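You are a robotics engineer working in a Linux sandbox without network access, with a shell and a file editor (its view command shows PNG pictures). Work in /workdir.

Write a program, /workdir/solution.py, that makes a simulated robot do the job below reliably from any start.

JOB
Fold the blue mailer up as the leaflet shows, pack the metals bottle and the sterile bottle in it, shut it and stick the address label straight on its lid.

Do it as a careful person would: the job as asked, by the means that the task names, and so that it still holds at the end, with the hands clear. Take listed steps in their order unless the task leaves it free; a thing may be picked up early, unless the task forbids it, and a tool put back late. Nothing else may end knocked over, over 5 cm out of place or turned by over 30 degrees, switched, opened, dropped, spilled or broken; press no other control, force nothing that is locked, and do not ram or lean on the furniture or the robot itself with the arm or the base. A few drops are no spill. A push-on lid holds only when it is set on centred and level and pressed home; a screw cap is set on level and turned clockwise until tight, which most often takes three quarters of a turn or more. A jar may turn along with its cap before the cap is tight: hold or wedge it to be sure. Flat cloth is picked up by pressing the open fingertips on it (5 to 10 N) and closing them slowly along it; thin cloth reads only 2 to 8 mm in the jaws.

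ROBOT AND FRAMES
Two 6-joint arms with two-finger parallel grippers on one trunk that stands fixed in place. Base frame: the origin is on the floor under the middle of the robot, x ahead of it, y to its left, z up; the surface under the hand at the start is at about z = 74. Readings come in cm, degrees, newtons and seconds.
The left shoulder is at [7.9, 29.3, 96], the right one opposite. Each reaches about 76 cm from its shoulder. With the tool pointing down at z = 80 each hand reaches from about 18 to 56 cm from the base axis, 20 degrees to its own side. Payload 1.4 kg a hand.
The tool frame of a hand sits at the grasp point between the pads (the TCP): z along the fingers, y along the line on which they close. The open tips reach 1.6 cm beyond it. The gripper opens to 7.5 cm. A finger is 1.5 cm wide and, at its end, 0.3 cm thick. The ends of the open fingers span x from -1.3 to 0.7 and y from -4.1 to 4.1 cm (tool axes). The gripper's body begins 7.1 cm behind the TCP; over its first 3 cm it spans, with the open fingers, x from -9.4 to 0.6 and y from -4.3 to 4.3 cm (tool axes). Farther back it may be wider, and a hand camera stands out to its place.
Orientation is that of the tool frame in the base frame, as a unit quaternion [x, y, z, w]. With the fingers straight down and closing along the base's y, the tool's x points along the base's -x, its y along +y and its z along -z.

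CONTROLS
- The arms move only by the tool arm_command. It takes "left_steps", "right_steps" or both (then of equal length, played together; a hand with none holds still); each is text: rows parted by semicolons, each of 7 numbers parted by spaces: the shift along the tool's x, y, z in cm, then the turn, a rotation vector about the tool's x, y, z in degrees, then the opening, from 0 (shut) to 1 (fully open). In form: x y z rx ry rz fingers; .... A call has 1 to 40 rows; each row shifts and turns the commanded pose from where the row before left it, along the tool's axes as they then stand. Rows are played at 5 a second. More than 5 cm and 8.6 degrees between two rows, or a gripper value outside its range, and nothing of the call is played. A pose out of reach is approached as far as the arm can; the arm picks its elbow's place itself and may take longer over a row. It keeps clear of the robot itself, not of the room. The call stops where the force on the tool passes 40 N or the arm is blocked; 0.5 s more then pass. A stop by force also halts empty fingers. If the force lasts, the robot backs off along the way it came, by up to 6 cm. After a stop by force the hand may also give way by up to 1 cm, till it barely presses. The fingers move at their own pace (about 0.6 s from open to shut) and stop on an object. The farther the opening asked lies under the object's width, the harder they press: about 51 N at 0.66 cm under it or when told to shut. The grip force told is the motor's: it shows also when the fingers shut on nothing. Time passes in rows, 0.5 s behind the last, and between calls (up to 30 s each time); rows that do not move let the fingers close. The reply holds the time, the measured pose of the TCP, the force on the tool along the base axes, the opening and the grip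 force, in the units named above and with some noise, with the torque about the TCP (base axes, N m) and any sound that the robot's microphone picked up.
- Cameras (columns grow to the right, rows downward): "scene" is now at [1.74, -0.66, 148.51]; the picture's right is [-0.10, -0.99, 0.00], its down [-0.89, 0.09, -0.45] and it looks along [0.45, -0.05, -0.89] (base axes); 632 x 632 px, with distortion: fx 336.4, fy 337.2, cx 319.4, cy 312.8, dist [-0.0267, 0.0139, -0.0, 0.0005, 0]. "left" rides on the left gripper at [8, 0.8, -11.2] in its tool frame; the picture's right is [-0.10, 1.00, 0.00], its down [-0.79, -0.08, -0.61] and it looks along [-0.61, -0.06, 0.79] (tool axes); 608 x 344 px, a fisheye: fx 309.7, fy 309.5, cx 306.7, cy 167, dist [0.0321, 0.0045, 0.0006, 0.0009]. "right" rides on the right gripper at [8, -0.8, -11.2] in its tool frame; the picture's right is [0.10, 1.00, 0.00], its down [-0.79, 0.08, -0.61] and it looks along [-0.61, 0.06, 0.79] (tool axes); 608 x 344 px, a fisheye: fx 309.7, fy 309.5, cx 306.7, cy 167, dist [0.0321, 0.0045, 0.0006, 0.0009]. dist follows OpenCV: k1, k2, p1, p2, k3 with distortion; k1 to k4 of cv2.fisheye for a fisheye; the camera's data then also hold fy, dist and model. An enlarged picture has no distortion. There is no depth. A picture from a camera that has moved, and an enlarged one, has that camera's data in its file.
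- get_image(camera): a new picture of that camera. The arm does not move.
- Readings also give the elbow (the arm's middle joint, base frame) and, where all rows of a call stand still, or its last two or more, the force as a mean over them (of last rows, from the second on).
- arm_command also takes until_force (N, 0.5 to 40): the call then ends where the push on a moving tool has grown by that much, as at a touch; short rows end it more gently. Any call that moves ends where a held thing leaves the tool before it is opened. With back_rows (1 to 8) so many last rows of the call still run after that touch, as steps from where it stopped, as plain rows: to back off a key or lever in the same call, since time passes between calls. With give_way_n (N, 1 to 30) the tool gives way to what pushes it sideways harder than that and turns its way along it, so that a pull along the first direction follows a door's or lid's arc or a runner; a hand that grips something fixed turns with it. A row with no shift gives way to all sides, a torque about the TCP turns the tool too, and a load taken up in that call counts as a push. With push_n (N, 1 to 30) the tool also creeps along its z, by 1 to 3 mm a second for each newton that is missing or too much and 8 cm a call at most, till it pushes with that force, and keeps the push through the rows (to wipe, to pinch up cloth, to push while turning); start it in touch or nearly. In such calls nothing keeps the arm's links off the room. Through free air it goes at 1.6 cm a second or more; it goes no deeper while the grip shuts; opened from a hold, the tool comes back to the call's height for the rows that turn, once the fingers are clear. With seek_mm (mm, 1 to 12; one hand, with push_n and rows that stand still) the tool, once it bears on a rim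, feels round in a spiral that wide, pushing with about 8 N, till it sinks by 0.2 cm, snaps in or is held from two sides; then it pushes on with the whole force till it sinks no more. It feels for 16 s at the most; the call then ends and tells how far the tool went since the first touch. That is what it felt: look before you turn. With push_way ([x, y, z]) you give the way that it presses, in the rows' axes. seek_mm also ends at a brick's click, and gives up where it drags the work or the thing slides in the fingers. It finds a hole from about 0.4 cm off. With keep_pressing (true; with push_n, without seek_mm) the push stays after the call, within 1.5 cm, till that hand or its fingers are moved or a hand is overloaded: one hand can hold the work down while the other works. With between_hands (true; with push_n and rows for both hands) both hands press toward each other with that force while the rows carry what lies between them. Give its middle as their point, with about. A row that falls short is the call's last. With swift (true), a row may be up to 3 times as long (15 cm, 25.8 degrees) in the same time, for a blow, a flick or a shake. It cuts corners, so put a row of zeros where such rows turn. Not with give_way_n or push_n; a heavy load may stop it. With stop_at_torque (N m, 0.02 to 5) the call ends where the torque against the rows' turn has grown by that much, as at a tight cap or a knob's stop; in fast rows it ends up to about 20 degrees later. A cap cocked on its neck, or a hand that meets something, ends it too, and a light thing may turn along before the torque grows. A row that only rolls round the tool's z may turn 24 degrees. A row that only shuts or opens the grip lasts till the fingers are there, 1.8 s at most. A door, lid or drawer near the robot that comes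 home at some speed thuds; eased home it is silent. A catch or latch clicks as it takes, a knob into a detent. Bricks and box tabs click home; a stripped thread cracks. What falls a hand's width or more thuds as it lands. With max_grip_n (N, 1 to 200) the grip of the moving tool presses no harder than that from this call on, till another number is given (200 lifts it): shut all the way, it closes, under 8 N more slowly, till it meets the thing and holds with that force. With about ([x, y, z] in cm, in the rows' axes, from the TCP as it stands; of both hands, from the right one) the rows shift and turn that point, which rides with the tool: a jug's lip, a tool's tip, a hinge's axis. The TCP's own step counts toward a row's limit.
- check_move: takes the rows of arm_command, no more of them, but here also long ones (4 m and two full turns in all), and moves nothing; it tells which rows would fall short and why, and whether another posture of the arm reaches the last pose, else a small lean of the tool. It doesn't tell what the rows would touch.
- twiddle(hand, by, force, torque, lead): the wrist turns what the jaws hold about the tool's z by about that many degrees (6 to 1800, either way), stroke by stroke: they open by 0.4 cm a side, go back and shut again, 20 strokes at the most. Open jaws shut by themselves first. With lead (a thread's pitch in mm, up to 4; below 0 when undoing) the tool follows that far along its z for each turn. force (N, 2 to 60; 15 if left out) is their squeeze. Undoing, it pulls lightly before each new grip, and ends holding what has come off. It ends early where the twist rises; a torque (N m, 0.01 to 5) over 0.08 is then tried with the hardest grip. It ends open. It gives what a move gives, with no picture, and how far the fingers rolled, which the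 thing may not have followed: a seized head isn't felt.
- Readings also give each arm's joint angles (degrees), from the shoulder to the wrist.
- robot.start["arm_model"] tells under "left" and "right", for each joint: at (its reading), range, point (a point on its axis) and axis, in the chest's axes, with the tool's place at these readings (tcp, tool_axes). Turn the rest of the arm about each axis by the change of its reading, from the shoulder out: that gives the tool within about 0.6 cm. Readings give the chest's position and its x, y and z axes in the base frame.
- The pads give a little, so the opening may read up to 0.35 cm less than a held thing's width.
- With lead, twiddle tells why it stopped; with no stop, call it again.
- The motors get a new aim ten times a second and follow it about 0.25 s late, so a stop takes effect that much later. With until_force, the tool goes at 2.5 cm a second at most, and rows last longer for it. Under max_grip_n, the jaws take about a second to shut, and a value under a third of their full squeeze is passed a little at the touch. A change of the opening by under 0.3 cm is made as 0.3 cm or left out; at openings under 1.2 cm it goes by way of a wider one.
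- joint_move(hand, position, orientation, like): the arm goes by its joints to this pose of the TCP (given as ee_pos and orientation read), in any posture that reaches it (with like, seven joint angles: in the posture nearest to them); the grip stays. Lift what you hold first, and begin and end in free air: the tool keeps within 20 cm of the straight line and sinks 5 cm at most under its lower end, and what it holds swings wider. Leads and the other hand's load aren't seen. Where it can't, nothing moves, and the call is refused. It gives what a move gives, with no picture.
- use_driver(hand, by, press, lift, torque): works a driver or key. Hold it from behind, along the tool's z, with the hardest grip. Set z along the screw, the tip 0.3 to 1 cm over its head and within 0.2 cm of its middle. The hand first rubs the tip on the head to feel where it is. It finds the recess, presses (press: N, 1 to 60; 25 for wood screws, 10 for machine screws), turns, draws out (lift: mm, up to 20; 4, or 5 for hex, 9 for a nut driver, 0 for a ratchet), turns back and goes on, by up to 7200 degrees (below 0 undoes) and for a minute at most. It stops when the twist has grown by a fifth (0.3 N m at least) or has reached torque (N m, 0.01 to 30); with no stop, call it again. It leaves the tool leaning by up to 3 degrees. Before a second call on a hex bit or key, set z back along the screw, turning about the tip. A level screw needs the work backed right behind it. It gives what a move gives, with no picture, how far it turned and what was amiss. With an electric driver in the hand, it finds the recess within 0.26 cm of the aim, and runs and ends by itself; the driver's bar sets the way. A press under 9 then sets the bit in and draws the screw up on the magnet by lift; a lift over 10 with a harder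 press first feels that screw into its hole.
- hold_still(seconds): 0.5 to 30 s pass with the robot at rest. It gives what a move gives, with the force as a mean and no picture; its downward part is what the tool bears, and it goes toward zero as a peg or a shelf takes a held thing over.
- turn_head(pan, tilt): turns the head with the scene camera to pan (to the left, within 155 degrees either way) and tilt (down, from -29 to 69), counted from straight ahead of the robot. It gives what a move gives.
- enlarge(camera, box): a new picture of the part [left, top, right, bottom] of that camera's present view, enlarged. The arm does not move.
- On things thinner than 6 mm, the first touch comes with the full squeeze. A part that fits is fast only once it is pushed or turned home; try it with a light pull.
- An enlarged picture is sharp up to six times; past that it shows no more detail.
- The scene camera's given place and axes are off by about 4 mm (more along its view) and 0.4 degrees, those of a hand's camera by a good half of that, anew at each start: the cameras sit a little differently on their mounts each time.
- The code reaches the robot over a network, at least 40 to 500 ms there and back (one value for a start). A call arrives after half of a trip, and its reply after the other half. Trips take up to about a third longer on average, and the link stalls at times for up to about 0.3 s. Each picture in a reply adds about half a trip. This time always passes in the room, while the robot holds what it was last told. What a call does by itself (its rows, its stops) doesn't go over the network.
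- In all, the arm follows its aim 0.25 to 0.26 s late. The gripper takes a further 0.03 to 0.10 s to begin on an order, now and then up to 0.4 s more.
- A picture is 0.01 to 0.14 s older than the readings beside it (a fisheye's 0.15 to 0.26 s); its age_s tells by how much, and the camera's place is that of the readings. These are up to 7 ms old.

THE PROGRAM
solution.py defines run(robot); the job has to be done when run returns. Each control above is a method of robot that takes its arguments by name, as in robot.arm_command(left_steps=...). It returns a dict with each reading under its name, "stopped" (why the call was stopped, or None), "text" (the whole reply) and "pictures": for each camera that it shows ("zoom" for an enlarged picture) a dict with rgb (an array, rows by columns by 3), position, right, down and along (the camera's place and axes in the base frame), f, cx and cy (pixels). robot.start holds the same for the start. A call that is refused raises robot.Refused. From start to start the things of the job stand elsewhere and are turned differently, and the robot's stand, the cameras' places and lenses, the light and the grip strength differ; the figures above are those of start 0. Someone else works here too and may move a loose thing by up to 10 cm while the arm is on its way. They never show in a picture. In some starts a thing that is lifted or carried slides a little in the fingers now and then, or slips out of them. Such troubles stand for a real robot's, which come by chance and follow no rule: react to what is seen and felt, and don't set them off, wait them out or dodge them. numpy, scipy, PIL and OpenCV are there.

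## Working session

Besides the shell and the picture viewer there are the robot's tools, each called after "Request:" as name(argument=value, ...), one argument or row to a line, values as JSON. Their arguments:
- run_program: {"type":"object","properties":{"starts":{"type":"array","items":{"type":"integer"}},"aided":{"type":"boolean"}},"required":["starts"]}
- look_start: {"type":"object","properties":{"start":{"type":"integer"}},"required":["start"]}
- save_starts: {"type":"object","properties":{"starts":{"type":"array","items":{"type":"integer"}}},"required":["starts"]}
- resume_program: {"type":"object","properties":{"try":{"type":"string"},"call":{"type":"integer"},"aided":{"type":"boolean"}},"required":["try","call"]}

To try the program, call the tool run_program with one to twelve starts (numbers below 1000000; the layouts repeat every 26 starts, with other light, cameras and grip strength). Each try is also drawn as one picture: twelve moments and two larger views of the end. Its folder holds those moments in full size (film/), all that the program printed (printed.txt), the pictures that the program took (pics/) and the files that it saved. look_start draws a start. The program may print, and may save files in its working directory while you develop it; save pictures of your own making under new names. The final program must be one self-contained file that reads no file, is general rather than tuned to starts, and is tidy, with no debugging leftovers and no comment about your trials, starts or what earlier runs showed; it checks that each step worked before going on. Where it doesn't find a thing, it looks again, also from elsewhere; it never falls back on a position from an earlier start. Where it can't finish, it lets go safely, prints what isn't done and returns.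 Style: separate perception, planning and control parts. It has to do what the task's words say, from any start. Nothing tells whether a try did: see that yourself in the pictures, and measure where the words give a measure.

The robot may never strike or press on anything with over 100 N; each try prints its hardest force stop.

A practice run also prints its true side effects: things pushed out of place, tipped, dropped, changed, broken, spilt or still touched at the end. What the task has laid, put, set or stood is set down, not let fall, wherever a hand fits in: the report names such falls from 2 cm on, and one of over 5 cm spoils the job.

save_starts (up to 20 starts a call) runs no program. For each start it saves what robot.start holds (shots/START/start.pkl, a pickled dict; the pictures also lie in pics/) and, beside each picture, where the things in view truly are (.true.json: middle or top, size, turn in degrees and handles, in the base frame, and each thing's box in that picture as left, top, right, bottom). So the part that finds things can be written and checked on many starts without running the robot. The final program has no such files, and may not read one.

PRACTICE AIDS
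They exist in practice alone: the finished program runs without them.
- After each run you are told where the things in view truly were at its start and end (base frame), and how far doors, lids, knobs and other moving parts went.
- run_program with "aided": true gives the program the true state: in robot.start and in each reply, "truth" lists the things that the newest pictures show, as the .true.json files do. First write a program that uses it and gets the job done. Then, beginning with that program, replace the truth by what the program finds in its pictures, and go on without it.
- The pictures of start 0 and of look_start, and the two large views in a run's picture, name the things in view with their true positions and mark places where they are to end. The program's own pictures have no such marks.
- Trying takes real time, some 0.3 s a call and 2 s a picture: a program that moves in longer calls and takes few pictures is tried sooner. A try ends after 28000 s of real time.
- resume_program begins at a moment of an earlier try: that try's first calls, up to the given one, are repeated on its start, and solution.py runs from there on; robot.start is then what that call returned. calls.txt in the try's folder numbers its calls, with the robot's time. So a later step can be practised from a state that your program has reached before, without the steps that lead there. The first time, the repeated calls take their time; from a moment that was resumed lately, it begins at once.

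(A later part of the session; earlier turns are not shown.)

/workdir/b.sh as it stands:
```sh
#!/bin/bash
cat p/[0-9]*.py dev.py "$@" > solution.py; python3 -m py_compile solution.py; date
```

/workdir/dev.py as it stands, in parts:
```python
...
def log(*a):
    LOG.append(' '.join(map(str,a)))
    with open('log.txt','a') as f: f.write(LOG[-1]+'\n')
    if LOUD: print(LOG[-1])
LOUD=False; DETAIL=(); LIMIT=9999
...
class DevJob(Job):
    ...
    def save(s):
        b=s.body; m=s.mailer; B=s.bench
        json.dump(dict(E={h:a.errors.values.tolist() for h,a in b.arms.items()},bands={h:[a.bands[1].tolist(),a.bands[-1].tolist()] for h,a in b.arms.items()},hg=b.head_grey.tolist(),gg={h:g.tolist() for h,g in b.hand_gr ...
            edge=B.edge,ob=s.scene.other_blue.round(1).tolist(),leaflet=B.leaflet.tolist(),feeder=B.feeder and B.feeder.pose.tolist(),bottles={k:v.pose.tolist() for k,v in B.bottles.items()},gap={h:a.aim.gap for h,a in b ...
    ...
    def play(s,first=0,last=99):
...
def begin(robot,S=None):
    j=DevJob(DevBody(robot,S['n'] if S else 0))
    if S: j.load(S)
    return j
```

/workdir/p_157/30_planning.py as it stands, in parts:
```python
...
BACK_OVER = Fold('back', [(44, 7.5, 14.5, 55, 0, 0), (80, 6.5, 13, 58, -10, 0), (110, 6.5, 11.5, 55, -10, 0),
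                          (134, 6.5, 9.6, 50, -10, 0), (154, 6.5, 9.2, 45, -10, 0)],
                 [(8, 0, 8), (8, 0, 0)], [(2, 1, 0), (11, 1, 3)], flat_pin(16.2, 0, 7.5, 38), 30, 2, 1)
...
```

```bash
cd /workdir; cat e156.py | head -40; tail -12 runs/156_start289/solution.py; cat full.sh; sed -n 60,183p p/40_control.py; sed -n 233,275p p/40_control.py
```

```text
exec(open('ed.py').read())
sub('v','''    Other blue is given as the points on the table's plane that it covers in the picture; these count for nothing.
    """

''','''    Other blue is given as the points on the table's plane that it covers in the picture; these count for nothing,
    nor does the part of that plane which the robot's own deck hides.
    """

    DECK = grid((5, 19.5), (-50, 50), [TABLE])

''')
sub('v','''            cv2.circle(self.clear, pixel, int(view.focal[0] / 180) + 1, 0, -1)
''','''            cv2.circle(self.clear, pixel, int(view.focal[0] / 180) + 1, 0, -1)
        cv2.fillConvexPoly(self.clear, cv2.convexHull(view.project(self.DECK, view.given).astype(np.int32)), 0)
''')
    return j
SPECS=[]
def spec0(j,b):
    global LOUD,DETAIL,LIMIT
    DETAIL=('slide',); j.on=('',); j.look()
    j.play(1,2)
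SPECS.append((138.4,{'E': {'left': [0.0, 0.0, 0.0, 0.0, 0.0, 0.0, 0.0, 0.13, 0.2, 0.5, 0.8, 0.0, -0.15, -0.08, -0.03, -0.05, -0.03, -0.08, 0.0, 0.0, 0.0, 0.0, 0.0, 0.0, 0.0, 0.0, 0.0], 'right': [0.0, 0.0, 0.0, 0.0, 0.0, 0.0, 0.0, 0.13, 0.2, 0.5, 0.8, 0.0, -0.15, -0.08, -0.03, -0.05, -0.03, -0.08, 0.0, 0.0, 0.0, 0.0, 0.0, 0.0, 0.0, 0.0, 0.0]}, 'bands': {'left': [[0.2604060416222513, 0.12189645745570626, 0.19531363012812136, 0.48740791622487073, 0.6008540983033421, 0.731575670981515], [-0.3069253655762919, -0.48, -0.3419217085966794, -0.5717986661682435, -0.7283514914026503, -0.9440852553170689]], 'right': [[0.32356772864169014, 0.191437052878427, 0.06849617681287923, 0.6677014875075173, 0.65, 0.6854288375923603], [-0.3306219026061756, -0.5419465460080145, -0.4022981455232228, -0.5097429139640272, -0.770988385478276, -1.0687490355545692]]}, 'hg': [91.36009216308594, 92.76174657485065, 97.23943328857422], 'gg': {'left': [41.09428571428571, 43.909142857142854, 47.03638095238095], 'right': [30.739809523809523, 31.07257142857143, 31.906095238095237]}, 'he': [0.0, 0.0, 0.0, 0.0, 0.0, 0.0], 'm': [37.16893668957926, -8.190508090018103, -324.28790703602573, {'base': 0.0, 'front': 0.0, 'back': 0.0, 'lid': 0.0, 'tuck': 0.0, 'left front ear': 0.0, 'left back ear': 0.0, 'left outer': 0.0, 'left top': 0.0, 'left inner': 0.0, 'left wing': 0.0, 'right front ear': 0.0, 'right back ear': 0.0, 'right outer': 0.0, 'right top': 0.0, 'right inner': 0.0, 'right wing': 0.0}], 'edge': 20.75, 'ob': [[65.2, 11.0, 74.0], [65.2, 11.4, 74.0], [65.2, 11.8, 74.0], [65.6, 10.6, 74.0], [65.6, 11.0, 74.0], [65.6, 11.4, 74.0], [65.6, 11.8, 74.0], [65.6, 12.2, 74.0], [65.6, 12.6, 74.0], [65.6, 13.0, 74.0], [66.0, -2.6, 74.0], [66.0, -2.2, 74.0], [66.0, -1.8, 74.0], [66.0, 10.2, 74.0], [66.0, 10.6, 74.0], [66.0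, 11.0, 74.0], [66.0, 11.4, 74.0], [66.0, 11.8, 74.0], [66.0, 12.2, 74.0], [66.0, 12.6, 74.0], [66.0, 13.0, 74.0], [66.0, 13.4, 74.0], [66.0, 13.8, 74.0], [66.0, 14.2, 74.0], [66.4, -5.8, 74.0], [66.4, -5.4, 74.0], [66.4, -5.0, 74.0], [66.4, -4.6, 74.0], [66.4, -4.2, 74.0], [66.4, -3.8, 74.0], [66.4, -3.4, 74.0], [66.4, -3.0, 74.0], [66.4, -2.6, 74.0], [66.4, -2.2, 74.0], [66.4, -1.8, 74.0], [66.4, -1.4, 74.0], [66.4, 9.8, 74.0], [66.4, 10.2, 74.0], [66.4, 10.6, 74.0], [66.4, 11.0, 74.0], [66.4, 11.4, 74.0], [66.4, 11.8, 74.0], [66.4, 12.2, 74.0], [66.4, 12.6, 74.0], [66.4, 13.0, 74.0], [66.4, 13.4, 74.0], [66.4, 13.8, 74.0], [66.4, 14.2, 74.0], [66.4, 14.6, 74.0], [66.4, 15.0, 74.0], [66.4, 15.4, 74.0], [66.8, -11.4, 74.0], [66.8, -11.0, 74.0], [66.8, -10.6, 74.0], [66.8, -6.2, 74.0], [66.8, -5.8, 74.0], [66.8, -5.4, 74.0], [66.8, -5.0, 74.0], [66.8, -4.6, 74.0], [66.8, -4.2, 74.0], [66.8, -3.8, 74.0], [66.8, -3.4, 74.0], [66.8, -3.0, 74.0], [66.8, -2.6, 74.0], [66.8, -2.2, 74.0], [66.8, -1.8, 74.0], [66.8, -1.4, 74.0], [66.8, 9.4, 74.0], [66.8, 9.8, 74.0], [66.8, 10.2, 74.0], [66.8, 10.6, 74.0], [66.8, 11.0, 74.0], [66.8, 11.4, 74.0], [66.8, 11.8, 74.0], [66.8, 12.2, 74.0], [66.8, 12.6, 74.0], [66.8, 13.0, 74.0], [66.8, 13.4, 74.0], [66.8, 13.8, 74.0], [66.8, 14.2, 74.0], [66.8, 14.6, 74.0], [66.8, 15.0, 74.0], [66.8, 15.4, 74.0], [66.8, 15.8, 74.0], [66.8, 16.2, 74.0], [66.8, 16.6, 74.0], [67.2, -12.2, 74.0], [67.2, -11.8, 74.0], [67.2, -11.4, 74.0], [67.2, -11.0, 74.0], [67.2, -10.6, 74.0], [67.2, -6.2, 74.0], [67.2, -5.8, 74.0], [67.2, -5.4, 74.0], [67.2, -5.0, 74.0], [67.2, -4.6, 74.0], [67.2, -4.2, 74.0], [67.2, -3.8, 74.0], [67.2, -3.4, 74.0], [67.2, -3.0, 74.0], [67.2, -2.6, 74.0], [67.2, -2.2, 74.0], [67.2, -1.8, 74.0], [67.2, -1.4, 74.0], [67.2, 9.0, 74.0], [67.2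, 9.4, 74.0], [67.2, 9.8, 74.0], [67.2, 10.2, 74.0], [67.2, 10.6, 74.0], [67.2, 11.0, 74.0], [67.2, 11.4, 74.0], [67.2, 11.8, 74.0], [67.2, 12.2, 74.0], [67.2, 12.6, 74.0], [67.2, 13.0, 74.0], [67.2, 13.4, 74.0], [67.2, 13.8, 74.0], [67.2, 14.2, 74.0], [67.2, 14.6, 74.0], [67.2, 15.0, 74.0], [67.2, 15.4, 74.0], [67.2, 15.8, 74.0], [67.2, 16.2, 74.0], [67.2, 16.6, 74.0], [67.2, 17.0, 74.0], [67.2, 17.4, 74.0], [67.2, 17.8, 74.0], [67.6, -12.6, 74.0], [67.6, -12.2, 74.0], [67.6, -11.8, 74.0], [67.6, -11.4, 74.0], [67.6, -11.0, 74.0], [67.6, -10.6, 74.0], [67.6, -5.8, 74.0], [67.6, -5.4, 74.0], [67.6, -5.0, 74.0], [67.6, -4.6, 74.0], [67.6, -4.2, 74.0], [67.6, -3.8, 74.0], [67.6, -3.4, 74.0], [67.6, -3.0, 74.0], [67.6, -2.6, 74.0], [67.6, -2.2, 74.0], [67.6, -1.8, 74.0], [67.6, -1.4, 74.0], [67.6, 9.0, 74.0], [67.6, 9.4, 74.0], [67.6, 9.8, 74.0], [67.6, 10.2, 74.0], [67.6, 10.6, 74.0], [67.6, 11.0, 74.0], [67.6, 11.4, 74.0], [67.6, 11.8, 74.0], [67.6, 12.2, 74.0], [67.6, 12.6, 74.0], [67.6, 15.0, 74.0], [67.6, 15.4, 74.0], [67.6, 15.8, 74.0], [67.6, 16.2, 74.0], [67.6, 16.6, 74.0], [67.6, 17.0, 74.0], [67.6, 17.4, 74.0], [67.6, 17.8, 74.0], [67.6, 18.2, 74.0], [67.6, 18.6, 74.0], [67.6, 19.0, 74.0], [68.0, -12.6, 74.0], [68.0, -12.2, 74.0], [68.0, -11.8, 74.0], [68.0, -11.4, 74.0], [68.0, -11.0, 74.0], [68.0, -10.6, 74.0], [68.0, -5.8, 74.0], [68.0, -5.4, 74.0], [68.0, -5.0, 74.0], [68.0, -4.6, 74.0], [68.0, -4.2, 74.0], [68.0, -3.8, 74.0], [68.0, -3.4, 74.0], [68.0, -3.0, 74.0], [68.0, -2.6, 74.0], [68.0, -2.2, 74.0], [68.0, -1.8, 74.0], [68.0, -1.4, 74.0], [68.0, 9.0, 74.0], [68.0, 9.4, 74.0], [68.0, 9.8, 74.0], [68.0, 10.2, 74.0], [68.0, 10.6, 74.0], [68.0, 11.0, 74.0], [68.0, 11.4, 74.0], [68.0, 11.8, 74.0], [68.0, 12.2, 74.0], [68.0, 15.4, 74.0], [68.0, 15.8, 74.0], [68.0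, 16.2, 74.0], [68.0, 16.6, 74.0], [68.0, 17.0, 74.0], [68.0, 17.4, 74.0], [68.0, 17.8, 74.0], [68.0, 18.2, 74.0], [68.0, 18.6, 74.0], [68.0, 19.0, 74.0], [68.4, -12.6, 74.0], [68.4, -12.2, 74.0], [68.4, -11.8, 74.0], [68.4, -11.4, 74.0], [68.4, -11.0, 74.0], [68.4, -10.6, 74.0], [68.4, -5.8, 74.0], [68.4, -5.4, 74.0], [68.4, -5.0, 74.0], [68.4, -4.6, 74.0], [68.4, -4.2, 74.0], [68.4, -3.8, 74.0], [68.4, -3.4, 74.0], [68.4, -3.0, 74.0], [68.4, -2.6, 74.0], [68.4, -2.2, 74.0], [68.4, -1.8, 74.0], [68.4, -1.4, 74.0], [68.4, 9.0, 74.0], [68.4, 9.4, 74.0], [68.4, 9.8, 74.0], [68.4, 10.2, 74.0], [68.4, 10.6, 74.0], [68.4, 11.0, 74.0], [68.4, 11.4, 74.0], [68.4, 11.8, 74.0], [68.4, 12.2, 74.0], [68.4, 15.8, 74.0], [68.4, 16.2, 74.0], [68.4, 16.6, 74.0], [68.4, 17.0, 74.0], [68.4, 17.4, 74.0], [68.4, 17.8, 74.0], [68.4, 18.2, 74.0], [68.4, 18.6, 74.0], [68.4, 19.0, 74.0], [68.4, 19.4, 74.0], [68.8, -12.6, 74.0], [68.8, -12.2, 74.0], [68.8, -11.8, 74.0], [68.8, -11.4, 74.0], [68.8, -11.0, 74.0], [68.8, -10.6, 74.0], [68.8, -5.8, 74.0], [68.8, -5.4, 74.0], [68.8, -5.0, 74.0], [68.8, -4.6, 74.0], [68.8, -4.2, 74.0], [68.8, -3.8, 74.0], [68.8, -3.4, 74.0], [68.8, -3.0, 74.0], [68.8, -2.6, 74.0], [68.8, -2.2, 74.0], [68.8, -1.8, 74.0], [68.8, -1.4, 74.0], [68.8, 9.0, 74.0], [68.8, 9.4, 74.0], [68.8, 9.8, 74.0], [68.8, 10.2, 74.0], [68.8, 10.6, 74.0], [68.8, 11.0, 74.0], [68.8, 11.4, 74.0], [68.8, 11.8, 74.0], [68.8, 16.2, 74.0], [68.8, 16.6, 74.0], [68.8, 17.0, 74.0], [68.8, 17.4, 74.0], [68.8, 17.8, 74.0], [68.8, 18.2, 74.0], [68.8, 18.6, 74.0], [68.8, 19.0, 74.0], [68.8, 19.4, 74.0], [69.2, -12.6, 74.0], [69.2, -12.2, 74.0], [69.2, -11.8, 74.0], [69.2, -11.4, 74.0], [69.2, -11.0, 74.0], [69.2, -10.6, 74.0], [69.2, -5.8, 74.0], [69.2, -5.4, 74.0], [69.2, -5.0, 74.0], [69.2, -4.6, 74.0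], [69.2, -4.2, 74.0], [69.2, -3.8, 74.0], [69.2, -3.4, 74.0], [69.2, -3.0, 74.0], [69.2, -2.6, 74.0], [69.2, -2.2, 74.0], [69.2, -1.8, 74.0], [69.2, -1.4, 74.0], [69.2, 9.0, 74.0], [69.2, 9.4, 74.0], [69.2, 9.8, 74.0], [69.2, 10.2, 74.0], [69.2, 10.6, 74.0], [69.2, 11.0, 74.0], [69.2, 11.4, 74.0], [69.2, 16.2, 74.0], [69.2, 16.6, 74.0], [69.2, 17.0, 74.0], [69.2, 17.4, 74.0], [69.2, 17.8, 74.0], [69.2, 18.2, 74.0], [69.2, 18.6, 74.0], [69.2, 19.0, 74.0], [69.2, 19.4, 74.0], [69.6, -12.6, 74.0], [69.6, -12.2, 74.0], [69.6, -11.8, 74.0], [69.6, -11.4, 74.0], [69.6, -11.0, 74.0], [69.6, -10.6, 74.0], [69.6, -5.8, 74.0], [69.6, -5.4, 74.0], [69.6, -5.0, 74.0], [69.6, -4.6, 74.0], [69.6, -4.2, 74.0], [69.6, -3.8, 74.0], [69.6, -3.4, 74.0], [69.6, -3.0, 74.0], [69.6, -2.6, 74.0], [69.6, -2.2, 74.0], [69.6, -1.8, 74.0], [69.6, -1.4, 74.0], [69.6, 9.4, 74.0], [69.6, 9.8, 74.0], [69.6, 10.2, 74.0], [69.6, 10.6, 74.0], [69.6, 11.0, 74.0], [69.6, 11.4, 74.0], [69.6, 15.8, 74.0], [69.6, 16.2, 74.0], [69.6, 16.6, 74.0], [69.6, 17.0, 74.0], [69.6, 17.4, 74.0], [69.6, 17.8, 74.0], [69.6, 18.2, 74.0], [69.6, 18.6, 74.0], [69.6, 19.0, 74.0], [69.6, 19.4, 74.0], [70.0, -12.6, 74.0], [70.0, -12.2, 74.0], [70.0, -11.8, 74.0], [70.0, -11.4, 74.0], [70.0, -11.0, 74.0], [70.0, -10.6, 74.0], [70.0, -5.8, 74.0], [70.0, -5.4, 74.0], [70.0, -5.0, 74.0], [70.0, -4.6, 74.0], [70.0, -4.2, 74.0], [70.0, -3.8, 74.0], [70.0, -3.4, 74.0], [70.0, -3.0, 74.0], [70.0, -2.6, 74.0], [70.0, -2.2, 74.0], [70.0, -1.8, 74.0], [70.0, -1.4, 74.0], [70.0, 9.8, 74.0], [70.0, 10.2, 74.0], [70.0, 10.6, 74.0], [70.0, 11.0, 74.0], [70.0, 15.8, 74.0], [70.0, 16.2, 74.0], [70.0, 16.6, 74.0], [70.0, 17.0, 74.0], [70.0, 17.4, 74.0], [70.0, 17.8, 74.0], [70.0, 18.2, 74.0], [70.0, 18.6, 74.0], [70.0, 19.0, 74.0], [70.0, 19.4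, 74.0], [70.4, -12.6, 74.0], [70.4, -12.2, 74.0], [70.4, -11.8, 74.0], [70.4, -11.4, 74.0], [70.4, -11.0, 74.0], [70.4, -10.6, 74.0], [70.4, -6.2, 74.0], [70.4, -5.8, 74.0], [70.4, -5.4, 74.0], [70.4, -5.0, 74.0], [70.4, -4.6, 74.0], [70.4, -4.2, 74.0], [70.4, -3.8, 74.0], [70.4, -3.4, 74.0], [70.4, -3.0, 74.0], [70.4, -2.6, 74.0], [70.4, -2.2, 74.0], [70.4, -1.8, 74.0], [70.4, -1.4, 74.0], [70.4, 10.6, 74.0], [70.4, 15.4, 74.0], [70.4, 15.8, 74.0], [70.4, 16.2, 74.0], [70.4, 16.6, 74.0], [70.4, 17.0, 74.0], [70.4, 17.4, 74.0], [70.4, 17.8, 74.0], [70.4, 18.2, 74.0], [70.4, 18.6, 74.0], [70.4, 19.0, 74.0], [70.4, 19.4, 74.0], [70.8, -13.0, 74.0], [70.8, -12.6, 74.0], [70.8, -12.2, 74.0], [70.8, -11.8, 74.0], [70.8, -11.4, 74.0], [70.8, -11.0, 74.0], [70.8, -10.6, 74.0], [70.8, -6.2, 74.0], [70.8, -5.8, 74.0], [70.8, -5.4, 74.0], [70.8, -5.0, 74.0], [70.8, -4.6, 74.0], [70.8, -4.2, 74.0], [70.8, -3.8, 74.0], [70.8, -3.4, 74.0], [70.8, -3.0, 74.0], [70.8, -2.6, 74.0], [70.8, -2.2, 74.0], [70.8, -1.8, 74.0], [70.8, -1.4, 74.0], [70.8, -1.0, 74.0], [70.8, 15.0, 74.0], [70.8, 15.4, 74.0], [70.8, 15.8, 74.0], [70.8, 16.2, 74.0], [70.8, 16.6, 74.0], [70.8, 17.0, 74.0], [70.8, 17.4, 74.0], [70.8, 17.8, 74.0], [70.8, 18.2, 74.0], [70.8, 18.6, 74.0], [70.8, 19.0, 74.0], [71.2, -13.0, 74.0], [71.2, -12.6, 74.0], [71.2, -12.2, 74.0], [71.2, -11.8, 74.0], [71.2, -11.4, 74.0], [71.2, -11.0, 74.0], [71.2, -10.6, 74.0], [71.2, -6.2, 74.0], [71.2, -5.8, 74.0], [71.2, -5.4, 74.0], [71.2, -5.0, 74.0], [71.2, -4.6, 74.0], [71.2, -4.2, 74.0], [71.2, -3.8, 74.0], [71.2, -3.4, 74.0], [71.2, -3.0, 74.0], [71.2, -2.6, 74.0], [71.2, -2.2, 74.0], [71.2, -1.8, 74.0], [71.2, -1.4, 74.0], [71.2, -1.0, 74.0], [71.2, 15.0, 74.0], [71.2, 15.4, 74.0], [71.2, 15.8, 74.0], [71.2, 16.2, 74.0], [71.2, 16.6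, 74.0], [71.2, 17.0, 74.0], [71.2, 17.4, 74.0], [71.2, 17.8, 74.0], [71.2, 18.2, 74.0], [71.2, 18.6, 74.0], [71.6, -13.0, 74.0], [71.6, -12.6, 74.0], [71.6, -12.2, 74.0], [71.6, -11.8, 74.0], [71.6, -11.4, 74.0], [71.6, -11.0, 74.0], [71.6, -10.6, 74.0], [71.6, -6.2, 74.0], [71.6, -5.8, 74.0], [71.6, -5.4, 74.0], [71.6, -5.0, 74.0], [71.6, -4.6, 74.0], [71.6, -4.2, 74.0], [71.6, -3.8, 74.0], [71.6, -3.4, 74.0], [71.6, -3.0, 74.0], [71.6, -2.6, 74.0], [71.6, -2.2, 74.0], [71.6, -1.8, 74.0], [71.6, -1.4, 74.0], [71.6, -1.0, 74.0], [71.6, 15.0, 74.0], [71.6, 15.4, 74.0], [71.6, 15.8, 74.0], [71.6, 16.2, 74.0], [71.6, 16.6, 74.0], [71.6, 17.0, 74.0], [71.6, 17.4, 74.0], [71.6, 17.8, 74.0], [71.6, 18.2, 74.0], [71.6, 18.6, 74.0], [72.0, -13.0, 74.0], [72.0, -12.6, 74.0], [72.0, -12.2, 74.0], [72.0, -11.8, 74.0], [72.0, -11.4, 74.0], [72.0, -11.0, 74.0], [72.0, -10.6, 74.0], [72.0, -6.2, 74.0], [72.0, -5.8, 74.0], [72.0, -5.4, 74.0], [72.0, -5.0, 74.0], [72.0, -4.6, 74.0], [72.0, -4.2, 74.0], [72.0, -3.8, 74.0], [72.0, -3.4, 74.0], [72.0, -3.0, 74.0], [72.0, -2.6, 74.0], [72.0, -2.2, 74.0], [72.0, -1.8, 74.0], [72.0, -1.4, 74.0], [72.0, -1.0, 74.0], [72.0, 15.0, 74.0], [72.0, 15.4, 74.0], [72.0, 15.8, 74.0], [72.0, 16.2, 74.0], [72.0, 16.6, 74.0], [72.0, 17.0, 74.0], [72.0, 17.4, 74.0], [72.0, 17.8, 74.0], [72.0, 18.2, 74.0], [72.4, -13.0, 74.0], [72.4, -12.6, 74.0], [72.4, -12.2, 74.0], [72.4, -11.8, 74.0], [72.4, -11.4, 74.0], [72.4, -11.0, 74.0], [72.4, -10.6, 74.0], [72.4, -6.2, 74.0], [72.4, -5.8, 74.0], [72.4, -5.4, 74.0], [72.4, -5.0, 74.0], [72.4, -4.6, 74.0], [72.4, -4.2, 74.0], [72.4, -3.8, 74.0], [72.4, -3.4, 74.0], [72.4, -3.0, 74.0], [72.4, -2.6, 74.0], [72.4, -2.2, 74.0], [72.4, -1.8, 74.0], [72.4, -1.4, 74.0], [72.4, -1.0, 74.0], [72.4, 15.8, 74.0], [72.4, 16.2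, 74.0], [72.4, 16.6, 74.0], [72.4, 17.0, 74.0], [72.4, 17.4, 74.0], [72.4, 17.8, 74.0], [72.8, -13.0, 74.0], [72.8, -12.6, 74.0], [72.8, -12.2, 74.0], [72.8, -11.8, 74.0], [72.8, -11.4, 74.0], [72.8, -11.0, 74.0], [72.8, -10.6, 74.0], [72.8, -6.2, 74.0], [72.8, -5.8, 74.0], [72.8, -5.4, 74.0], [72.8, -5.0, 74.0], [72.8, -4.6, 74.0], [72.8, -4.2, 74.0], [72.8, -3.8, 74.0], [72.8, -3.4, 74.0], [72.8, -3.0, 74.0], [72.8, -2.6, 74.0], [72.8, -2.2, 74.0], [72.8, -1.8, 74.0], [72.8, -1.4, 74.0], [72.8, -1.0, 74.0], [72.8, 17.4, 74.0], [73.2, -13.0, 74.0], [73.2, -12.6, 74.0], [73.2, -12.2, 74.0], [73.2, -11.8, 74.0], [73.2, -11.4, 74.0], [73.2, -11.0, 74.0], [73.2, -10.6, 74.0], [73.2, -6.2, 74.0], [73.2, -5.8, 74.0], [73.2, -5.4, 74.0], [73.2, -5.0, 74.0], [73.2, -4.6, 74.0], [73.2, -4.2, 74.0], [73.2, -3.8, 74.0], [73.2, -3.4, 74.0], [73.2, -3.0, 74.0], [73.2, -2.6, 74.0], [73.2, -2.2, 74.0], [73.2, -1.8, 74.0], [73.2, -1.4, 74.0], [73.2, -1.0, 74.0], [73.6, -13.0, 74.0], [73.6, -12.6, 74.0], [73.6, -12.2, 74.0], [73.6, -11.8, 74.0], [73.6, -11.4, 74.0], [73.6, -11.0, 74.0], [73.6, -10.6, 74.0], [73.6, -6.2, 74.0], [73.6, -5.8, 74.0], [73.6, -5.4, 74.0], [73.6, -5.0, 74.0], [73.6, -4.6, 74.0], [73.6, -4.2, 74.0], [73.6, -3.8, 74.0], [73.6, -3.4, 74.0], [73.6, -3.0, 74.0], [73.6, -2.6, 74.0], [73.6, -2.2, 74.0], [73.6, -1.8, 74.0], [73.6, -1.4, 74.0], [74.0, -13.0, 74.0], [74.0, -12.6, 74.0], [74.0, -12.2, 74.0], [74.0, -11.8, 74.0], [74.0, -11.4, 74.0], [74.0, -11.0, 74.0], [74.0, -10.6, 74.0], [74.0, -6.6, 74.0], [74.0, -6.2, 74.0], [74.0, -5.8, 74.0], [74.0, -5.4, 74.0], [74.0, -5.0, 74.0], [74.0, -4.6, 74.0], [74.0, -4.2, 74.0], [74.0, -3.8, 74.0], [74.0, -3.4, 74.0], [74.0, -3.0, 74.0], [74.0, -2.6, 74.0], [74.0, -2.2, 74.0], [74.4, -13.0, 74.0], [74.4, -12.6, 74.0], [74.4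, -12.2, 74.0], [74.4, -11.8, 74.0], [74.4, -11.4, 74.0], [74.4, -11.0, 74.0], [74.4, -10.6, 74.0], [74.4, -6.2, 74.0], [74.4, -5.8, 74.0], [74.4, -5.4, 74.0], [74.4, -5.0, 74.0], [74.4, -4.6, 74.0], [74.8, -13.0, 74.0], [74.8, -12.6, 74.0], [74.8, -12.2, 74.0], [74.8, -11.8, 74.0], [74.8, -11.4, 74.0], [74.8, -11.0, 74.0], [74.8, -10.6, 74.0], [82.4, -3.8, 74.0], [82.4, -3.4, 74.0], [82.4, -3.0, 74.0], [82.4, -2.6, 74.0], [82.8, -4.2, 74.0], [82.8, -3.8, 74.0], [82.8, -3.4, 74.0], [82.8, -3.0, 74.0], [82.8, -2.6, 74.0], [82.8, -2.2, 74.0], [82.8, -1.8, 74.0], [83.2, -4.6, 74.0], [83.2, -4.2, 74.0], [83.2, -3.8, 74.0], [83.2, -3.4, 74.0], [83.2, -3.0, 74.0], [83.2, -2.6, 74.0], [83.2, -2.2, 74.0], [83.2, -1.8, 74.0], [83.2, -1.4, 74.0], [83.2, -1.0, 74.0], [83.2, -0.6, 74.0], [83.6, -5.0, 74.0], [83.6, -4.6, 74.0], [83.6, -4.2, 74.0], [83.6, -3.8, 74.0], [83.6, -3.4, 74.0], [83.6, -3.0, 74.0], [83.6, -2.6, 74.0], [83.6, -2.2, 74.0], [83.6, -1.8, 74.0], [83.6, -1.4, 74.0], [83.6, -1.0, 74.0], [83.6, -0.6, 74.0], [83.6, -0.2, 74.0], [83.6, 0.2, 74.0], [83.6, 0.6, 74.0], [84.0, -5.4, 74.0], [84.0, -5.0, 74.0], [84.0, -4.6, 74.0], [84.0, -4.2, 74.0], [84.0, -3.8, 74.0], [84.0, -3.4, 74.0], [84.0, -3.0, 74.0], [84.0, -2.6, 74.0], [84.0, -2.2, 74.0], [84.0, -1.8, 74.0], [84.0, -1.4, 74.0], [84.0, -1.0, 74.0], [84.0, -0.6, 74.0], [84.0, -0.2, 74.0], [84.0, 0.2, 74.0], [84.0, 0.6, 74.0], [84.0, 1.0, 74.0], [84.0, 1.4, 74.0], [84.4, -5.4, 74.0], [84.4, -5.0, 74.0], [84.4, -4.6, 74.0], [84.4, -4.2, 74.0], [84.4, -3.8, 74.0], [84.4, -3.4, 74.0], [84.4, -3.0, 74.0], [84.4, -2.6, 74.0], [84.4, -2.2, 74.0], [84.4, -1.8, 74.0], [84.4, -1.4, 74.0], [84.4, -1.0, 74.0], [84.4, -0.6, 74.0], [84.4, -0.2, 74.0], [84.4, 0.2, 74.0], [84.4, 0.6, 74.0], [84.4, 1.0, 74.0], [84.4, 1.4, 74.0], [84.4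, 1.8, 74.0], [84.4, 2.2, 74.0], [84.8, -5.4, 74.0], [84.8, -5.0, 74.0], [84.8, -4.6, 74.0], [84.8, -4.2, 74.0], [84.8, -3.8, 74.0], [84.8, -3.4, 74.0], [84.8, -3.0, 74.0], [84.8, -2.6, 74.0], [84.8, -2.2, 74.0], [84.8, -1.8, 74.0], [84.8, -1.4, 74.0], [84.8, -1.0, 74.0], [84.8, -0.6, 74.0], [84.8, -0.2, 74.0], [84.8, 0.2, 74.0], [84.8, 0.6, 74.0], [84.8, 1.0, 74.0], [84.8, 1.4, 74.0], [84.8, 1.8, 74.0], [84.8, 2.2, 74.0], [84.8, 2.6, 74.0], [85.2, -5.0, 74.0], [85.2, -4.6, 74.0], [85.2, -4.2, 74.0], [85.2, -3.8, 74.0], [85.2, -3.4, 74.0], [85.2, -3.0, 74.0], [85.2, -2.6, 74.0], [85.2, -2.2, 74.0], [85.2, -1.8, 74.0], [85.2, -1.4, 74.0], [85.2, -1.0, 74.0], [85.2, -0.6, 74.0], [85.2, -0.2, 74.0], [85.2, 0.2, 74.0], [85.2, 0.6, 74.0], [85.2, 1.0, 74.0], [85.2, 1.4, 74.0], [85.2, 1.8, 74.0], [85.2, 2.2, 74.0], [85.2, 2.6, 74.0], [85.6, -4.6, 74.0], [85.6, -4.2, 74.0], [85.6, -3.8, 74.0], [85.6, -3.4, 74.0], [85.6, -3.0, 74.0], [85.6, -2.6, 74.0], [85.6, -2.2, 74.0], [85.6, -1.8, 74.0], [85.6, -1.4, 74.0], [85.6, -1.0, 74.0], [85.6, -0.6, 74.0], [85.6, -0.2, 74.0], [85.6, 0.2, 74.0], [85.6, 0.6, 74.0], [85.6, 1.0, 74.0], [85.6, 1.4, 74.0], [85.6, 1.8, 74.0], [85.6, 2.2, 74.0], [85.6, 2.6, 74.0], [86.0, -3.8, 74.0], [86.0, -3.4, 74.0], [86.0, -3.0, 74.0], [86.0, -2.6, 74.0], [86.0, -2.2, 74.0], [86.0, -1.8, 74.0], [86.0, -1.4, 74.0], [86.0, -1.0, 74.0], [86.0, -0.6, 74.0], [86.0, -0.2, 74.0], [86.0, 0.2, 74.0], [86.0, 0.6, 74.0], [86.0, 1.0, 74.0], [86.0, 1.4, 74.0], [86.0, 1.8, 74.0], [86.0, 2.2, 74.0], [86.4, -3.0, 74.0], [86.4, -2.6, 74.0], [86.4, -2.2, 74.0], [86.4, -1.8, 74.0], [86.4, -1.4, 74.0], [86.4, -1.0, 74.0], [86.4, -0.6, 74.0], [86.4, -0.2, 74.0], [86.4, 0.2, 74.0], [86.4, 0.6, 74.0], [86.4, 1.0, 74.0], [86.4, 1.4, 74.0], [86.4, 1.8, 74.0], [86.4, 2.2, 74.0], [86.4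, 9.0, 74.0], [86.4, 9.4, 74.0], [86.4, 9.8, 74.0], [86.4, 10.2, 74.0], [86.8, -1.8, 74.0], [86.8, -1.4, 74.0], [86.8, -1.0, 74.0], [86.8, -0.6, 74.0], [86.8, -0.2, 74.0], [86.8, 0.2, 74.0], [86.8, 0.6, 74.0], [86.8, 1.0, 74.0], [86.8, 1.4, 74.0], [86.8, 1.8, 74.0], [86.8, 9.8, 74.0], [86.8, 10.2, 74.0], [86.8, 10.6, 74.0], [86.8, 11.0, 74.0], [87.2, -1.0, 74.0], [87.2, -0.6, 74.0], [87.2, -0.2, 74.0], [87.2, 0.2, 74.0], [87.2, 0.6, 74.0], [87.2, 1.0, 74.0], [87.2, 1.4, 74.0], [87.2, 10.6, 74.0], [87.2, 11.0, 74.0], [87.2, 11.4, 74.0], [87.2, 11.8, 74.0], [87.6, -0.2, 74.0], [87.6, 0.2, 74.0], [87.6, 0.6, 74.0], [87.6, 1.0, 74.0], [87.6, 11.4, 74.0], [87.6, 11.8, 74.0], [87.6, 12.2, 74.0], [92.8, 21.8, 74.0], [92.8, 23.0, 74.0], [92.8, 23.4, 74.0], [92.8, 23.8, 74.0], [92.8, 24.2, 74.0], [92.8, 24.6, 74.0], [92.8, 25.0, 74.0], [93.2, 21.4, 74.0], [93.2, 21.8, 74.0], [93.2, 22.2, 74.0], [93.2, 22.6, 74.0], [93.2, 23.0, 74.0], [93.2, 23.4, 74.0], [93.2, 23.8, 74.0], [93.2, 24.2, 74.0], [93.2, 24.6, 74.0], [93.2, 25.0, 74.0], [93.2, 25.4, 74.0], [93.2, 25.8, 74.0], [93.6, 21.4, 74.0], [93.6, 21.8, 74.0], [93.6, 22.2, 74.0], [93.6, 22.6, 74.0], [93.6, 23.0, 74.0], [93.6, 23.4, 74.0], [93.6, 23.8, 74.0], [93.6, 24.2, 74.0], [93.6, 24.6, 74.0], [93.6, 25.0, 74.0], [93.6, 25.4, 74.0], [93.6, 25.8, 74.0], [93.6, 26.2, 74.0], [93.6, 26.6, 74.0], [94.0, 21.4, 74.0], [94.0, 21.8, 74.0], [94.0, 22.2, 74.0], [94.0, 22.6, 74.0], [94.0, 23.0, 74.0], [94.0, 23.4, 74.0], [94.0, 23.8, 74.0], [94.0, 24.2, 74.0], [94.0, 24.6, 74.0], [94.0, 25.0, 74.0], [94.0, 25.4, 74.0], [94.0, 25.8, 74.0], [94.0, 26.2, 74.0], [94.0, 26.6, 74.0], [94.0, 27.0, 74.0], [94.0, 27.4, 74.0], [94.0, 27.8, 74.0], [94.4, 21.8, 74.0], [94.4, 22.2, 74.0], [94.4, 22.6, 74.0], [94.4, 23.0, 74.0], [94.4, 23.4, 74.0], [94.4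, 23.8, 74.0], [94.4, 24.2, 74.0], [94.4, 24.6, 74.0], [94.4, 25.0, 74.0], [94.4, 25.4, 74.0], [94.4, 25.8, 74.0], [94.4, 26.2, 74.0], [94.4, 26.6, 74.0], [94.4, 27.0, 74.0], [94.4, 27.4, 74.0], [94.4, 27.8, 74.0], [94.4, 28.2, 74.0], [94.4, 28.6, 74.0], [94.8, 21.8, 74.0], [94.8, 22.2, 74.0], [94.8, 22.6, 74.0], [94.8, 23.0, 74.0], [94.8, 23.4, 74.0], [94.8, 23.8, 74.0], [94.8, 24.2, 74.0], [94.8, 24.6, 74.0], [94.8, 25.0, 74.0], [94.8, 25.4, 74.0], [94.8, 25.8, 74.0], [94.8, 26.2, 74.0], [94.8, 26.6, 74.0], [94.8, 27.0, 74.0], [94.8, 27.4, 74.0], [94.8, 27.8, 74.0], [94.8, 28.2, 74.0], [94.8, 28.6, 74.0], [94.8, 29.0, 74.0], [94.8, 29.4, 74.0], [95.2, 21.8, 74.0], [95.2, 22.2, 74.0], [95.2, 22.6, 74.0], [95.2, 23.0, 74.0], [95.2, 23.4, 74.0], [95.2, 23.8, 74.0], [95.2, 24.2, 74.0], [95.2, 24.6, 74.0], [95.2, 25.0, 74.0], [95.2, 25.4, 74.0], [95.2, 25.8, 74.0], [95.2, 26.2, 74.0], [95.2, 26.6, 74.0], [95.2, 27.0, 74.0], [95.2, 27.4, 74.0], [95.2, 27.8, 74.0], [95.2, 28.2, 74.0], [95.2, 28.6, 74.0], [95.2, 29.0, 74.0], [95.2, 29.4, 74.0], [95.2, 29.8, 74.0], [95.6, 21.8, 74.0], [95.6, 22.2, 74.0], [95.6, 22.6, 74.0], [95.6, 23.0, 74.0], [95.6, 23.4, 74.0], [95.6, 23.8, 74.0], [95.6, 24.2, 74.0], [95.6, 24.6, 74.0], [95.6, 25.0, 74.0], [95.6, 25.4, 74.0], [95.6, 25.8, 74.0], [95.6, 26.2, 74.0], [95.6, 26.6, 74.0], [95.6, 27.0, 74.0], [95.6, 27.4, 74.0], [95.6, 27.8, 74.0], [95.6, 28.2, 74.0], [95.6, 28.6, 74.0], [95.6, 29.0, 74.0], [95.6, 29.4, 74.0], [95.6, 29.8, 74.0], [95.6, 30.2, 74.0], [96.0, 21.8, 74.0], [96.0, 22.2, 74.0], [96.0, 22.6, 74.0], [96.0, 23.0, 74.0], [96.0, 23.4, 74.0], [96.0, 23.8, 74.0], [96.0, 24.2, 74.0], [96.0, 24.6, 74.0], [96.0, 25.0, 74.0], [96.0, 25.4, 74.0], [96.0, 25.8, 74.0], [96.0, 26.2, 74.0], [96.0, 26.6, 74.0], [96.0, 27.0, 74.0], [96.0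, 27.4, 74.0], [96.0, 27.8, 74.0], [96.0, 28.2, 74.0], [96.0, 28.6, 74.0], [96.0, 29.0, 74.0], [96.0, 29.4, 74.0], [96.0, 29.8, 74.0], [96.0, 30.2, 74.0], [96.4, 21.8, 74.0], [96.4, 22.2, 74.0], [96.4, 22.6, 74.0], [96.4, 23.0, 74.0], [96.4, 23.4, 74.0], [96.4, 23.8, 74.0], [96.4, 24.2, 74.0], [96.4, 24.6, 74.0], [96.4, 25.0, 74.0], [96.4, 25.4, 74.0], [96.4, 25.8, 74.0], [96.4, 26.2, 74.0], [96.4, 26.6, 74.0], [96.4, 27.0, 74.0], [96.4, 27.4, 74.0], [96.4, 27.8, 74.0], [96.4, 28.2, 74.0], [96.4, 28.6, 74.0], [96.4, 29.0, 74.0], [96.4, 29.4, 74.0], [96.4, 29.8, 74.0], [96.4, 30.2, 74.0], [96.4, 30.6, 74.0], [96.8, 21.8, 74.0], [96.8, 22.2, 74.0], [96.8, 22.6, 74.0], [96.8, 23.0, 74.0], [96.8, 23.4, 74.0], [96.8, 23.8, 74.0], [96.8, 24.2, 74.0], [96.8, 24.6, 74.0], [96.8, 25.0, 74.0], [96.8, 25.4, 74.0], [96.8, 25.8, 74.0], [96.8, 26.2, 74.0], [96.8, 26.6, 74.0], [96.8, 27.0, 74.0], [96.8, 27.4, 74.0], [96.8, 27.8, 74.0], [96.8, 28.2, 74.0], [96.8, 28.6, 74.0], [96.8, 29.0, 74.0], [96.8, 29.4, 74.0], [96.8, 29.8, 74.0], [96.8, 30.2, 74.0], [96.8, 30.6, 74.0], [97.2, 21.4, 74.0], [97.2, 21.8, 74.0], [97.2, 22.2, 74.0], [97.2, 22.6, 74.0], [97.2, 23.0, 74.0], [97.2, 23.4, 74.0], [97.2, 23.8, 74.0], [97.2, 24.2, 74.0], [97.2, 24.6, 74.0], [97.2, 25.0, 74.0], [97.2, 25.4, 74.0], [97.2, 25.8, 74.0], [97.2, 26.2, 74.0], [97.2, 26.6, 74.0], [97.2, 27.0, 74.0], [97.2, 27.4, 74.0], [97.2, 27.8, 74.0], [97.2, 28.2, 74.0], [97.2, 28.6, 74.0], [97.2, 29.0, 74.0], [97.2, 29.4, 74.0], [97.2, 29.8, 74.0], [97.2, 30.2, 74.0], [97.2, 30.6, 74.0], [97.6, 10.2, 74.0], [97.6, 21.4, 74.0], [97.6, 21.8, 74.0], [97.6, 22.2, 74.0], [97.6, 22.6, 74.0], [97.6, 23.0, 74.0], [97.6, 23.4, 74.0], [97.6, 23.8, 74.0], [97.6, 24.2, 74.0], [97.6, 24.6, 74.0], [97.6, 25.0, 74.0], [97.6, 25.4, 74.0], [97.6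, 25.8, 74.0], [97.6, 26.2, 74.0], [97.6, 26.6, 74.0], [97.6, 27.0, 74.0], [97.6, 27.4, 74.0], [97.6, 27.8, 74.0], [97.6, 28.2, 74.0], [97.6, 28.6, 74.0], [97.6, 29.0, 74.0], [98.0, 10.2, 74.0], [98.0, 10.6, 74.0], [98.0, 11.0, 74.0], [98.0, 11.4, 74.0], [98.0, 11.8, 74.0], [98.0, 21.0, 74.0], [98.0, 21.4, 74.0], [98.0, 21.8, 74.0], [98.0, 22.2, 74.0], [98.0, 22.6, 74.0], [98.0, 23.0, 74.0], [98.0, 23.4, 74.0], [98.0, 23.8, 74.0], [98.0, 24.2, 74.0], [98.0, 24.6, 74.0], [98.0, 25.0, 74.0], [98.0, 25.4, 74.0], [98.0, 25.8, 74.0], [98.0, 26.2, 74.0], [98.0, 26.6, 74.0], [98.0, 27.0, 74.0], [98.0, 27.4, 74.0], [98.0, 27.8, 74.0], [98.4, 11.0, 74.0], [98.4, 11.4, 74.0], [98.4, 11.8, 74.0], [98.4, 12.2, 74.0], [98.4, 21.0, 74.0], [98.4, 21.4, 74.0], [98.4, 21.8, 74.0], [98.4, 22.2, 74.0], [98.4, 22.6, 74.0], [98.4, 23.0, 74.0], [98.4, 23.4, 74.0], [98.4, 23.8, 74.0], [98.4, 24.2, 74.0], [98.4, 24.6, 74.0], [98.4, 25.0, 74.0], [98.4, 25.4, 74.0], [98.4, 25.8, 74.0], [98.4, 26.2, 74.0], [98.4, 26.6, 74.0], [98.4, 27.0, 74.0], [98.4, 27.4, 74.0], [98.8, 11.4, 74.0], [98.8, 11.8, 74.0], [98.8, 12.2, 74.0], [98.8, 12.6, 74.0], [98.8, 21.4, 74.0], [98.8, 21.8, 74.0], [98.8, 22.2, 74.0], [98.8, 22.6, 74.0], [98.8, 23.0, 74.0], [98.8, 23.4, 74.0], [98.8, 23.8, 74.0], [98.8, 24.2, 74.0], [98.8, 24.6, 74.0], [98.8, 25.0, 74.0], [98.8, 25.4, 74.0], [98.8, 25.8, 74.0], [98.8, 26.2, 74.0], [98.8, 26.6, 74.0], [98.8, 27.0, 74.0], [99.2, 12.6, 74.0], [99.2, 21.4, 74.0], [99.2, 21.8, 74.0], [99.2, 22.2, 74.0], [99.2, 22.6, 74.0], [99.2, 23.0, 74.0], [99.2, 23.4, 74.0], [99.2, 23.8, 74.0], [99.2, 24.2, 74.0], [99.2, 24.6, 74.0], [99.2, 25.0, 74.0], [99.2, 25.4, 74.0], [99.2, 25.8, 74.0], [99.2, 26.2, 74.0], [99.2, 26.6, 74.0], [99.2, 27.0, 74.0], [99.6, 21.8, 74.0], [99.6, 22.2, 74.0], [99.6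, 22.6, 74.0], [99.6, 23.0, 74.0], [99.6, 23.4, 74.0], [99.6, 23.8, 74.0], [99.6, 24.2, 74.0], [99.6, 24.6, 74.0], [99.6, 25.0, 74.0], [99.6, 25.4, 74.0], [99.6, 25.8, 74.0], [99.6, 26.2, 74.0], [99.6, 26.6, 74.0], [100.0, 22.2, 74.0], [100.0, 22.6, 74.0], [100.0, 23.0, 74.0], [100.0, 23.4, 74.0], [100.0, 23.8, 74.0], [100.0, 24.2, 74.0], [100.0, 24.6, 74.0], [100.0, 25.0, 74.0], [100.0, 25.4, 74.0], [100.0, 25.8, 74.0], [100.0, 26.2, 74.0], [100.0, 26.6, 74.0], [100.4, 23.0, 74.0], [100.4, 23.4, 74.0], [100.4, 23.8, 74.0], [100.4, 24.2, 74.0], [100.4, 24.6, 74.0], [100.4, 25.0, 74.0], [100.4, 25.4, 74.0]], 'leaflet': [[98.0, -35.0, 74.0], [98.0, -33.0, 74.0], [98.0, -31.0, 74.0], [98.0, -29.0, 74.0], [98.0, -27.0, 74.0], [98.0, -25.0, 74.0], [98.0, -23.0, 74.0], [90.0, -21.0, 74.0], [74.8, -19.0, 74.0], [65.6, -17.0, 74.0], [65.2, -15.0, 74.0], [65.2, -13.0, 74.0], [65.2, -11.0, 74.0], [65.2, -9.0, 74.0], [64.4, -7.0, 74.0], [64.4, -5.0, 74.0], [64.0, -3.0, 74.0], [64.0, -1.0, 74.0], [63.6, 1.0, 74.0], [63.6, 3.0, 74.0], [63.2, 5.0, 74.0], [62.8, 7.0, 74.0], [62.8, 9.0, 74.0], [62.4, 11.0, 74.0], [62.4, 13.0, 74.0], [62.4, 15.0, 74.0], [62.0, 17.0, 74.0], [61.6, 19.0, 74.0], [61.6, 21.0, 74.0], [61.2, 23.0, 74.0], [64.0, 25.0, 74.0], [71.6, 27.0, 74.0], [77.6, 29.0, 74.0], [85.2, 31.0, 74.0], [92.0, 33.0, 74.0], [96.80000000000001, 35.0, 74.0], [96.80000000000001, 37.0, 74.0], [96.80000000000001, 39.0, 74.0], [96.80000000000001, 41.0, 74.0], [96.80000000000001, 43.0, 74.0], [96.80000000000001, 45.0, 74.0], [96.80000000000001, 47.0, 74.0], [96.80000000000001, 49.0, 74.0], [96.80000000000001, 51.0, 74.0], [96.80000000000001, 53.0, 74.0], [96.4, 55.0, 74.0], [96.4, 57.0, 74.0], [96.4, 59.0, 74.0]], 'feeder': [33.373333333333335, -32.876666666666665, 250.33333333333334], 'bottles':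 {'metals bottle': [44.58333333333333, 50.34666666666667, -91.06666666666666], 'sterile bottle': [43.63333333333333, 31.189999999999998, 148.4]}, 'gap': {'left': 0, 'right': 0}, 'n': 57},spec0))
< truncated lines 24-151 >
...           if lag < 0.6:
                break
        return lag

    def _play(self, poses, grip, holding):
        """Plays the poses. The robot also stops where mere card slips out of the jaws; from there the move goes on."""
        while any(poses.values()):
            rows, steps = self._in_step(poses), {}
            for hand, way in rows.items():
                arm, text = self.arms[hand], []
                for p, r, gap in way[:40]:
                    at, axes = arm.sent
                    numbers = [*axes.T @ (p - at), *rotvec_of(axes.T @ r), np.clip(gap / JAW, 0, 1)]
                    text.append(' '.join(f'{number:.4f}' for number in numbers))
                    arm.sent = p, r
                steps[hand + '_steps'] = ';'.join(text)
            stopped, played = self.call('arm_command', max_grip_n=grip, **steps)['stopped'], 40
            if stopped and (holding or 'left the tool' not in stopped):
                self._take_stop(rows)
                raise Stopped(stopped)
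            if stopped:
                played = min(int(stopped.split()[3]), len(way) - 1)
                rows |= {hand: [(*arm.sent, arm.aim.gap)] * len(way) for hand, arm in self.arms.items() if hand not in rows}
                for arm in self.arms.values():
                    arm.sent = arm.reading
            poses = {hand: way[played:] for hand, way in rows.items()}

    def _take_stop(self, moved):
        """After a stop both arms are aimed where they are; a hand that held the work down presses again."""
        pushes = {hand: arm.aim.push for hand, arm in self.arms.items() if hand not in moved}
        for arm in self.arms.values():
            arm.sent, arm.command = arm.reading, arm.q.copy()
            arm.believe(arm.errors)
        for hand, push in pushes.items():
            if push.any():
                self.move({hand: self.arms[hand].aim.but(push=push)})
```

```bash
cd /workdir && grep -h "push_round.* back " runs/1[2-5]*/log.txt | awk '{print $2}' | sort | uniq -c; for f in runs/1[2-4]*/log.txt; do awk -v f=$f '/== 3/{p=1} /== 4/{p=0} p&&/push_round.* back /{n++; l=$0; getline; while($0!~/look#/){if((getline)<=0)break}; a=a" | "$0; h=l} END{if(n)print f,n,substr(h,1,60)}' $f; done | awk '{print $2,$4}' | sort | uniq -c; grep -n "def room" -A22 p/30_planning.py
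```

```text
    121 left
    137 right
      2 1 left
     19 2 left
     42 2 right
      1 3 left
      1 3 right
60:def room(chain, aim):
61-    """By how many degrees the arm keeps from its limits at an aim; under SPARE where the hand is close to the trunk."""
62-    return min(SPARE + 4 * (from_trunk(aim.tcp, aim.axes) - 1.8), chain.closed_form(aim.tcp, aim.axes)[1])
63-
64-
65-LEANS = sorted([(pitch, 0, 0) for pitch in range(-24, 49, 2)]
66-               + [lean for lean in itertools.product(range(-16, 25, 8), range(-12, 13, 6), range(-10, 11, 5)) if any(lean[1:])],
67-               key=lambda lean: np.linalg.norm(np.multiply(lean, (1, 1.3, 1.3))))
68-
69-
70-def within_reach(chain, aim):
71-    """The aim, leaned about the fingertips as little as keeps the arm from its limits."""
72-    pitch = unit(np.cross(aim.tip - chain.points[0], Z))
73-    about = np.column_stack([pitch, np.cross(Z, pitch), Z])
74-    for lean in LEANS:
75-        leaned = Aim(aim.tip, turn_of(about @ lean) @ aim.axes, aim.gap, aim.push, aim.twist)
76-        if room(chain, leaned) >= SPARE:
77-            return leaned
78-    raise Trouble(f'{aim.tip.round()} is out of reach')
79-
80-
81-def swing(chain, start, end):
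82-    """Aims along a straight line on which the tool turns as it would in a move by the joints."""
```

```bash
cd /workdir && cat > exp/_r.py <<'E'
def run(robot):
    global LOUD,DETAIL
    j=begin(robot,None); b=j.body
    f=j.fold_wall
    def g(fold,*a):
        global DETAIL
        if fold is BACK_OVER: j.save(); log('BACK_OVER at',b.n); DETAIL=('press','push_round'); j.on=('back',)
        f(fold,*a)
    j.fold_wall=g
    j.play(0,3)
E
./b.sh exp/_r.py
```

```text
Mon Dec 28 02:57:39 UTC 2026
```

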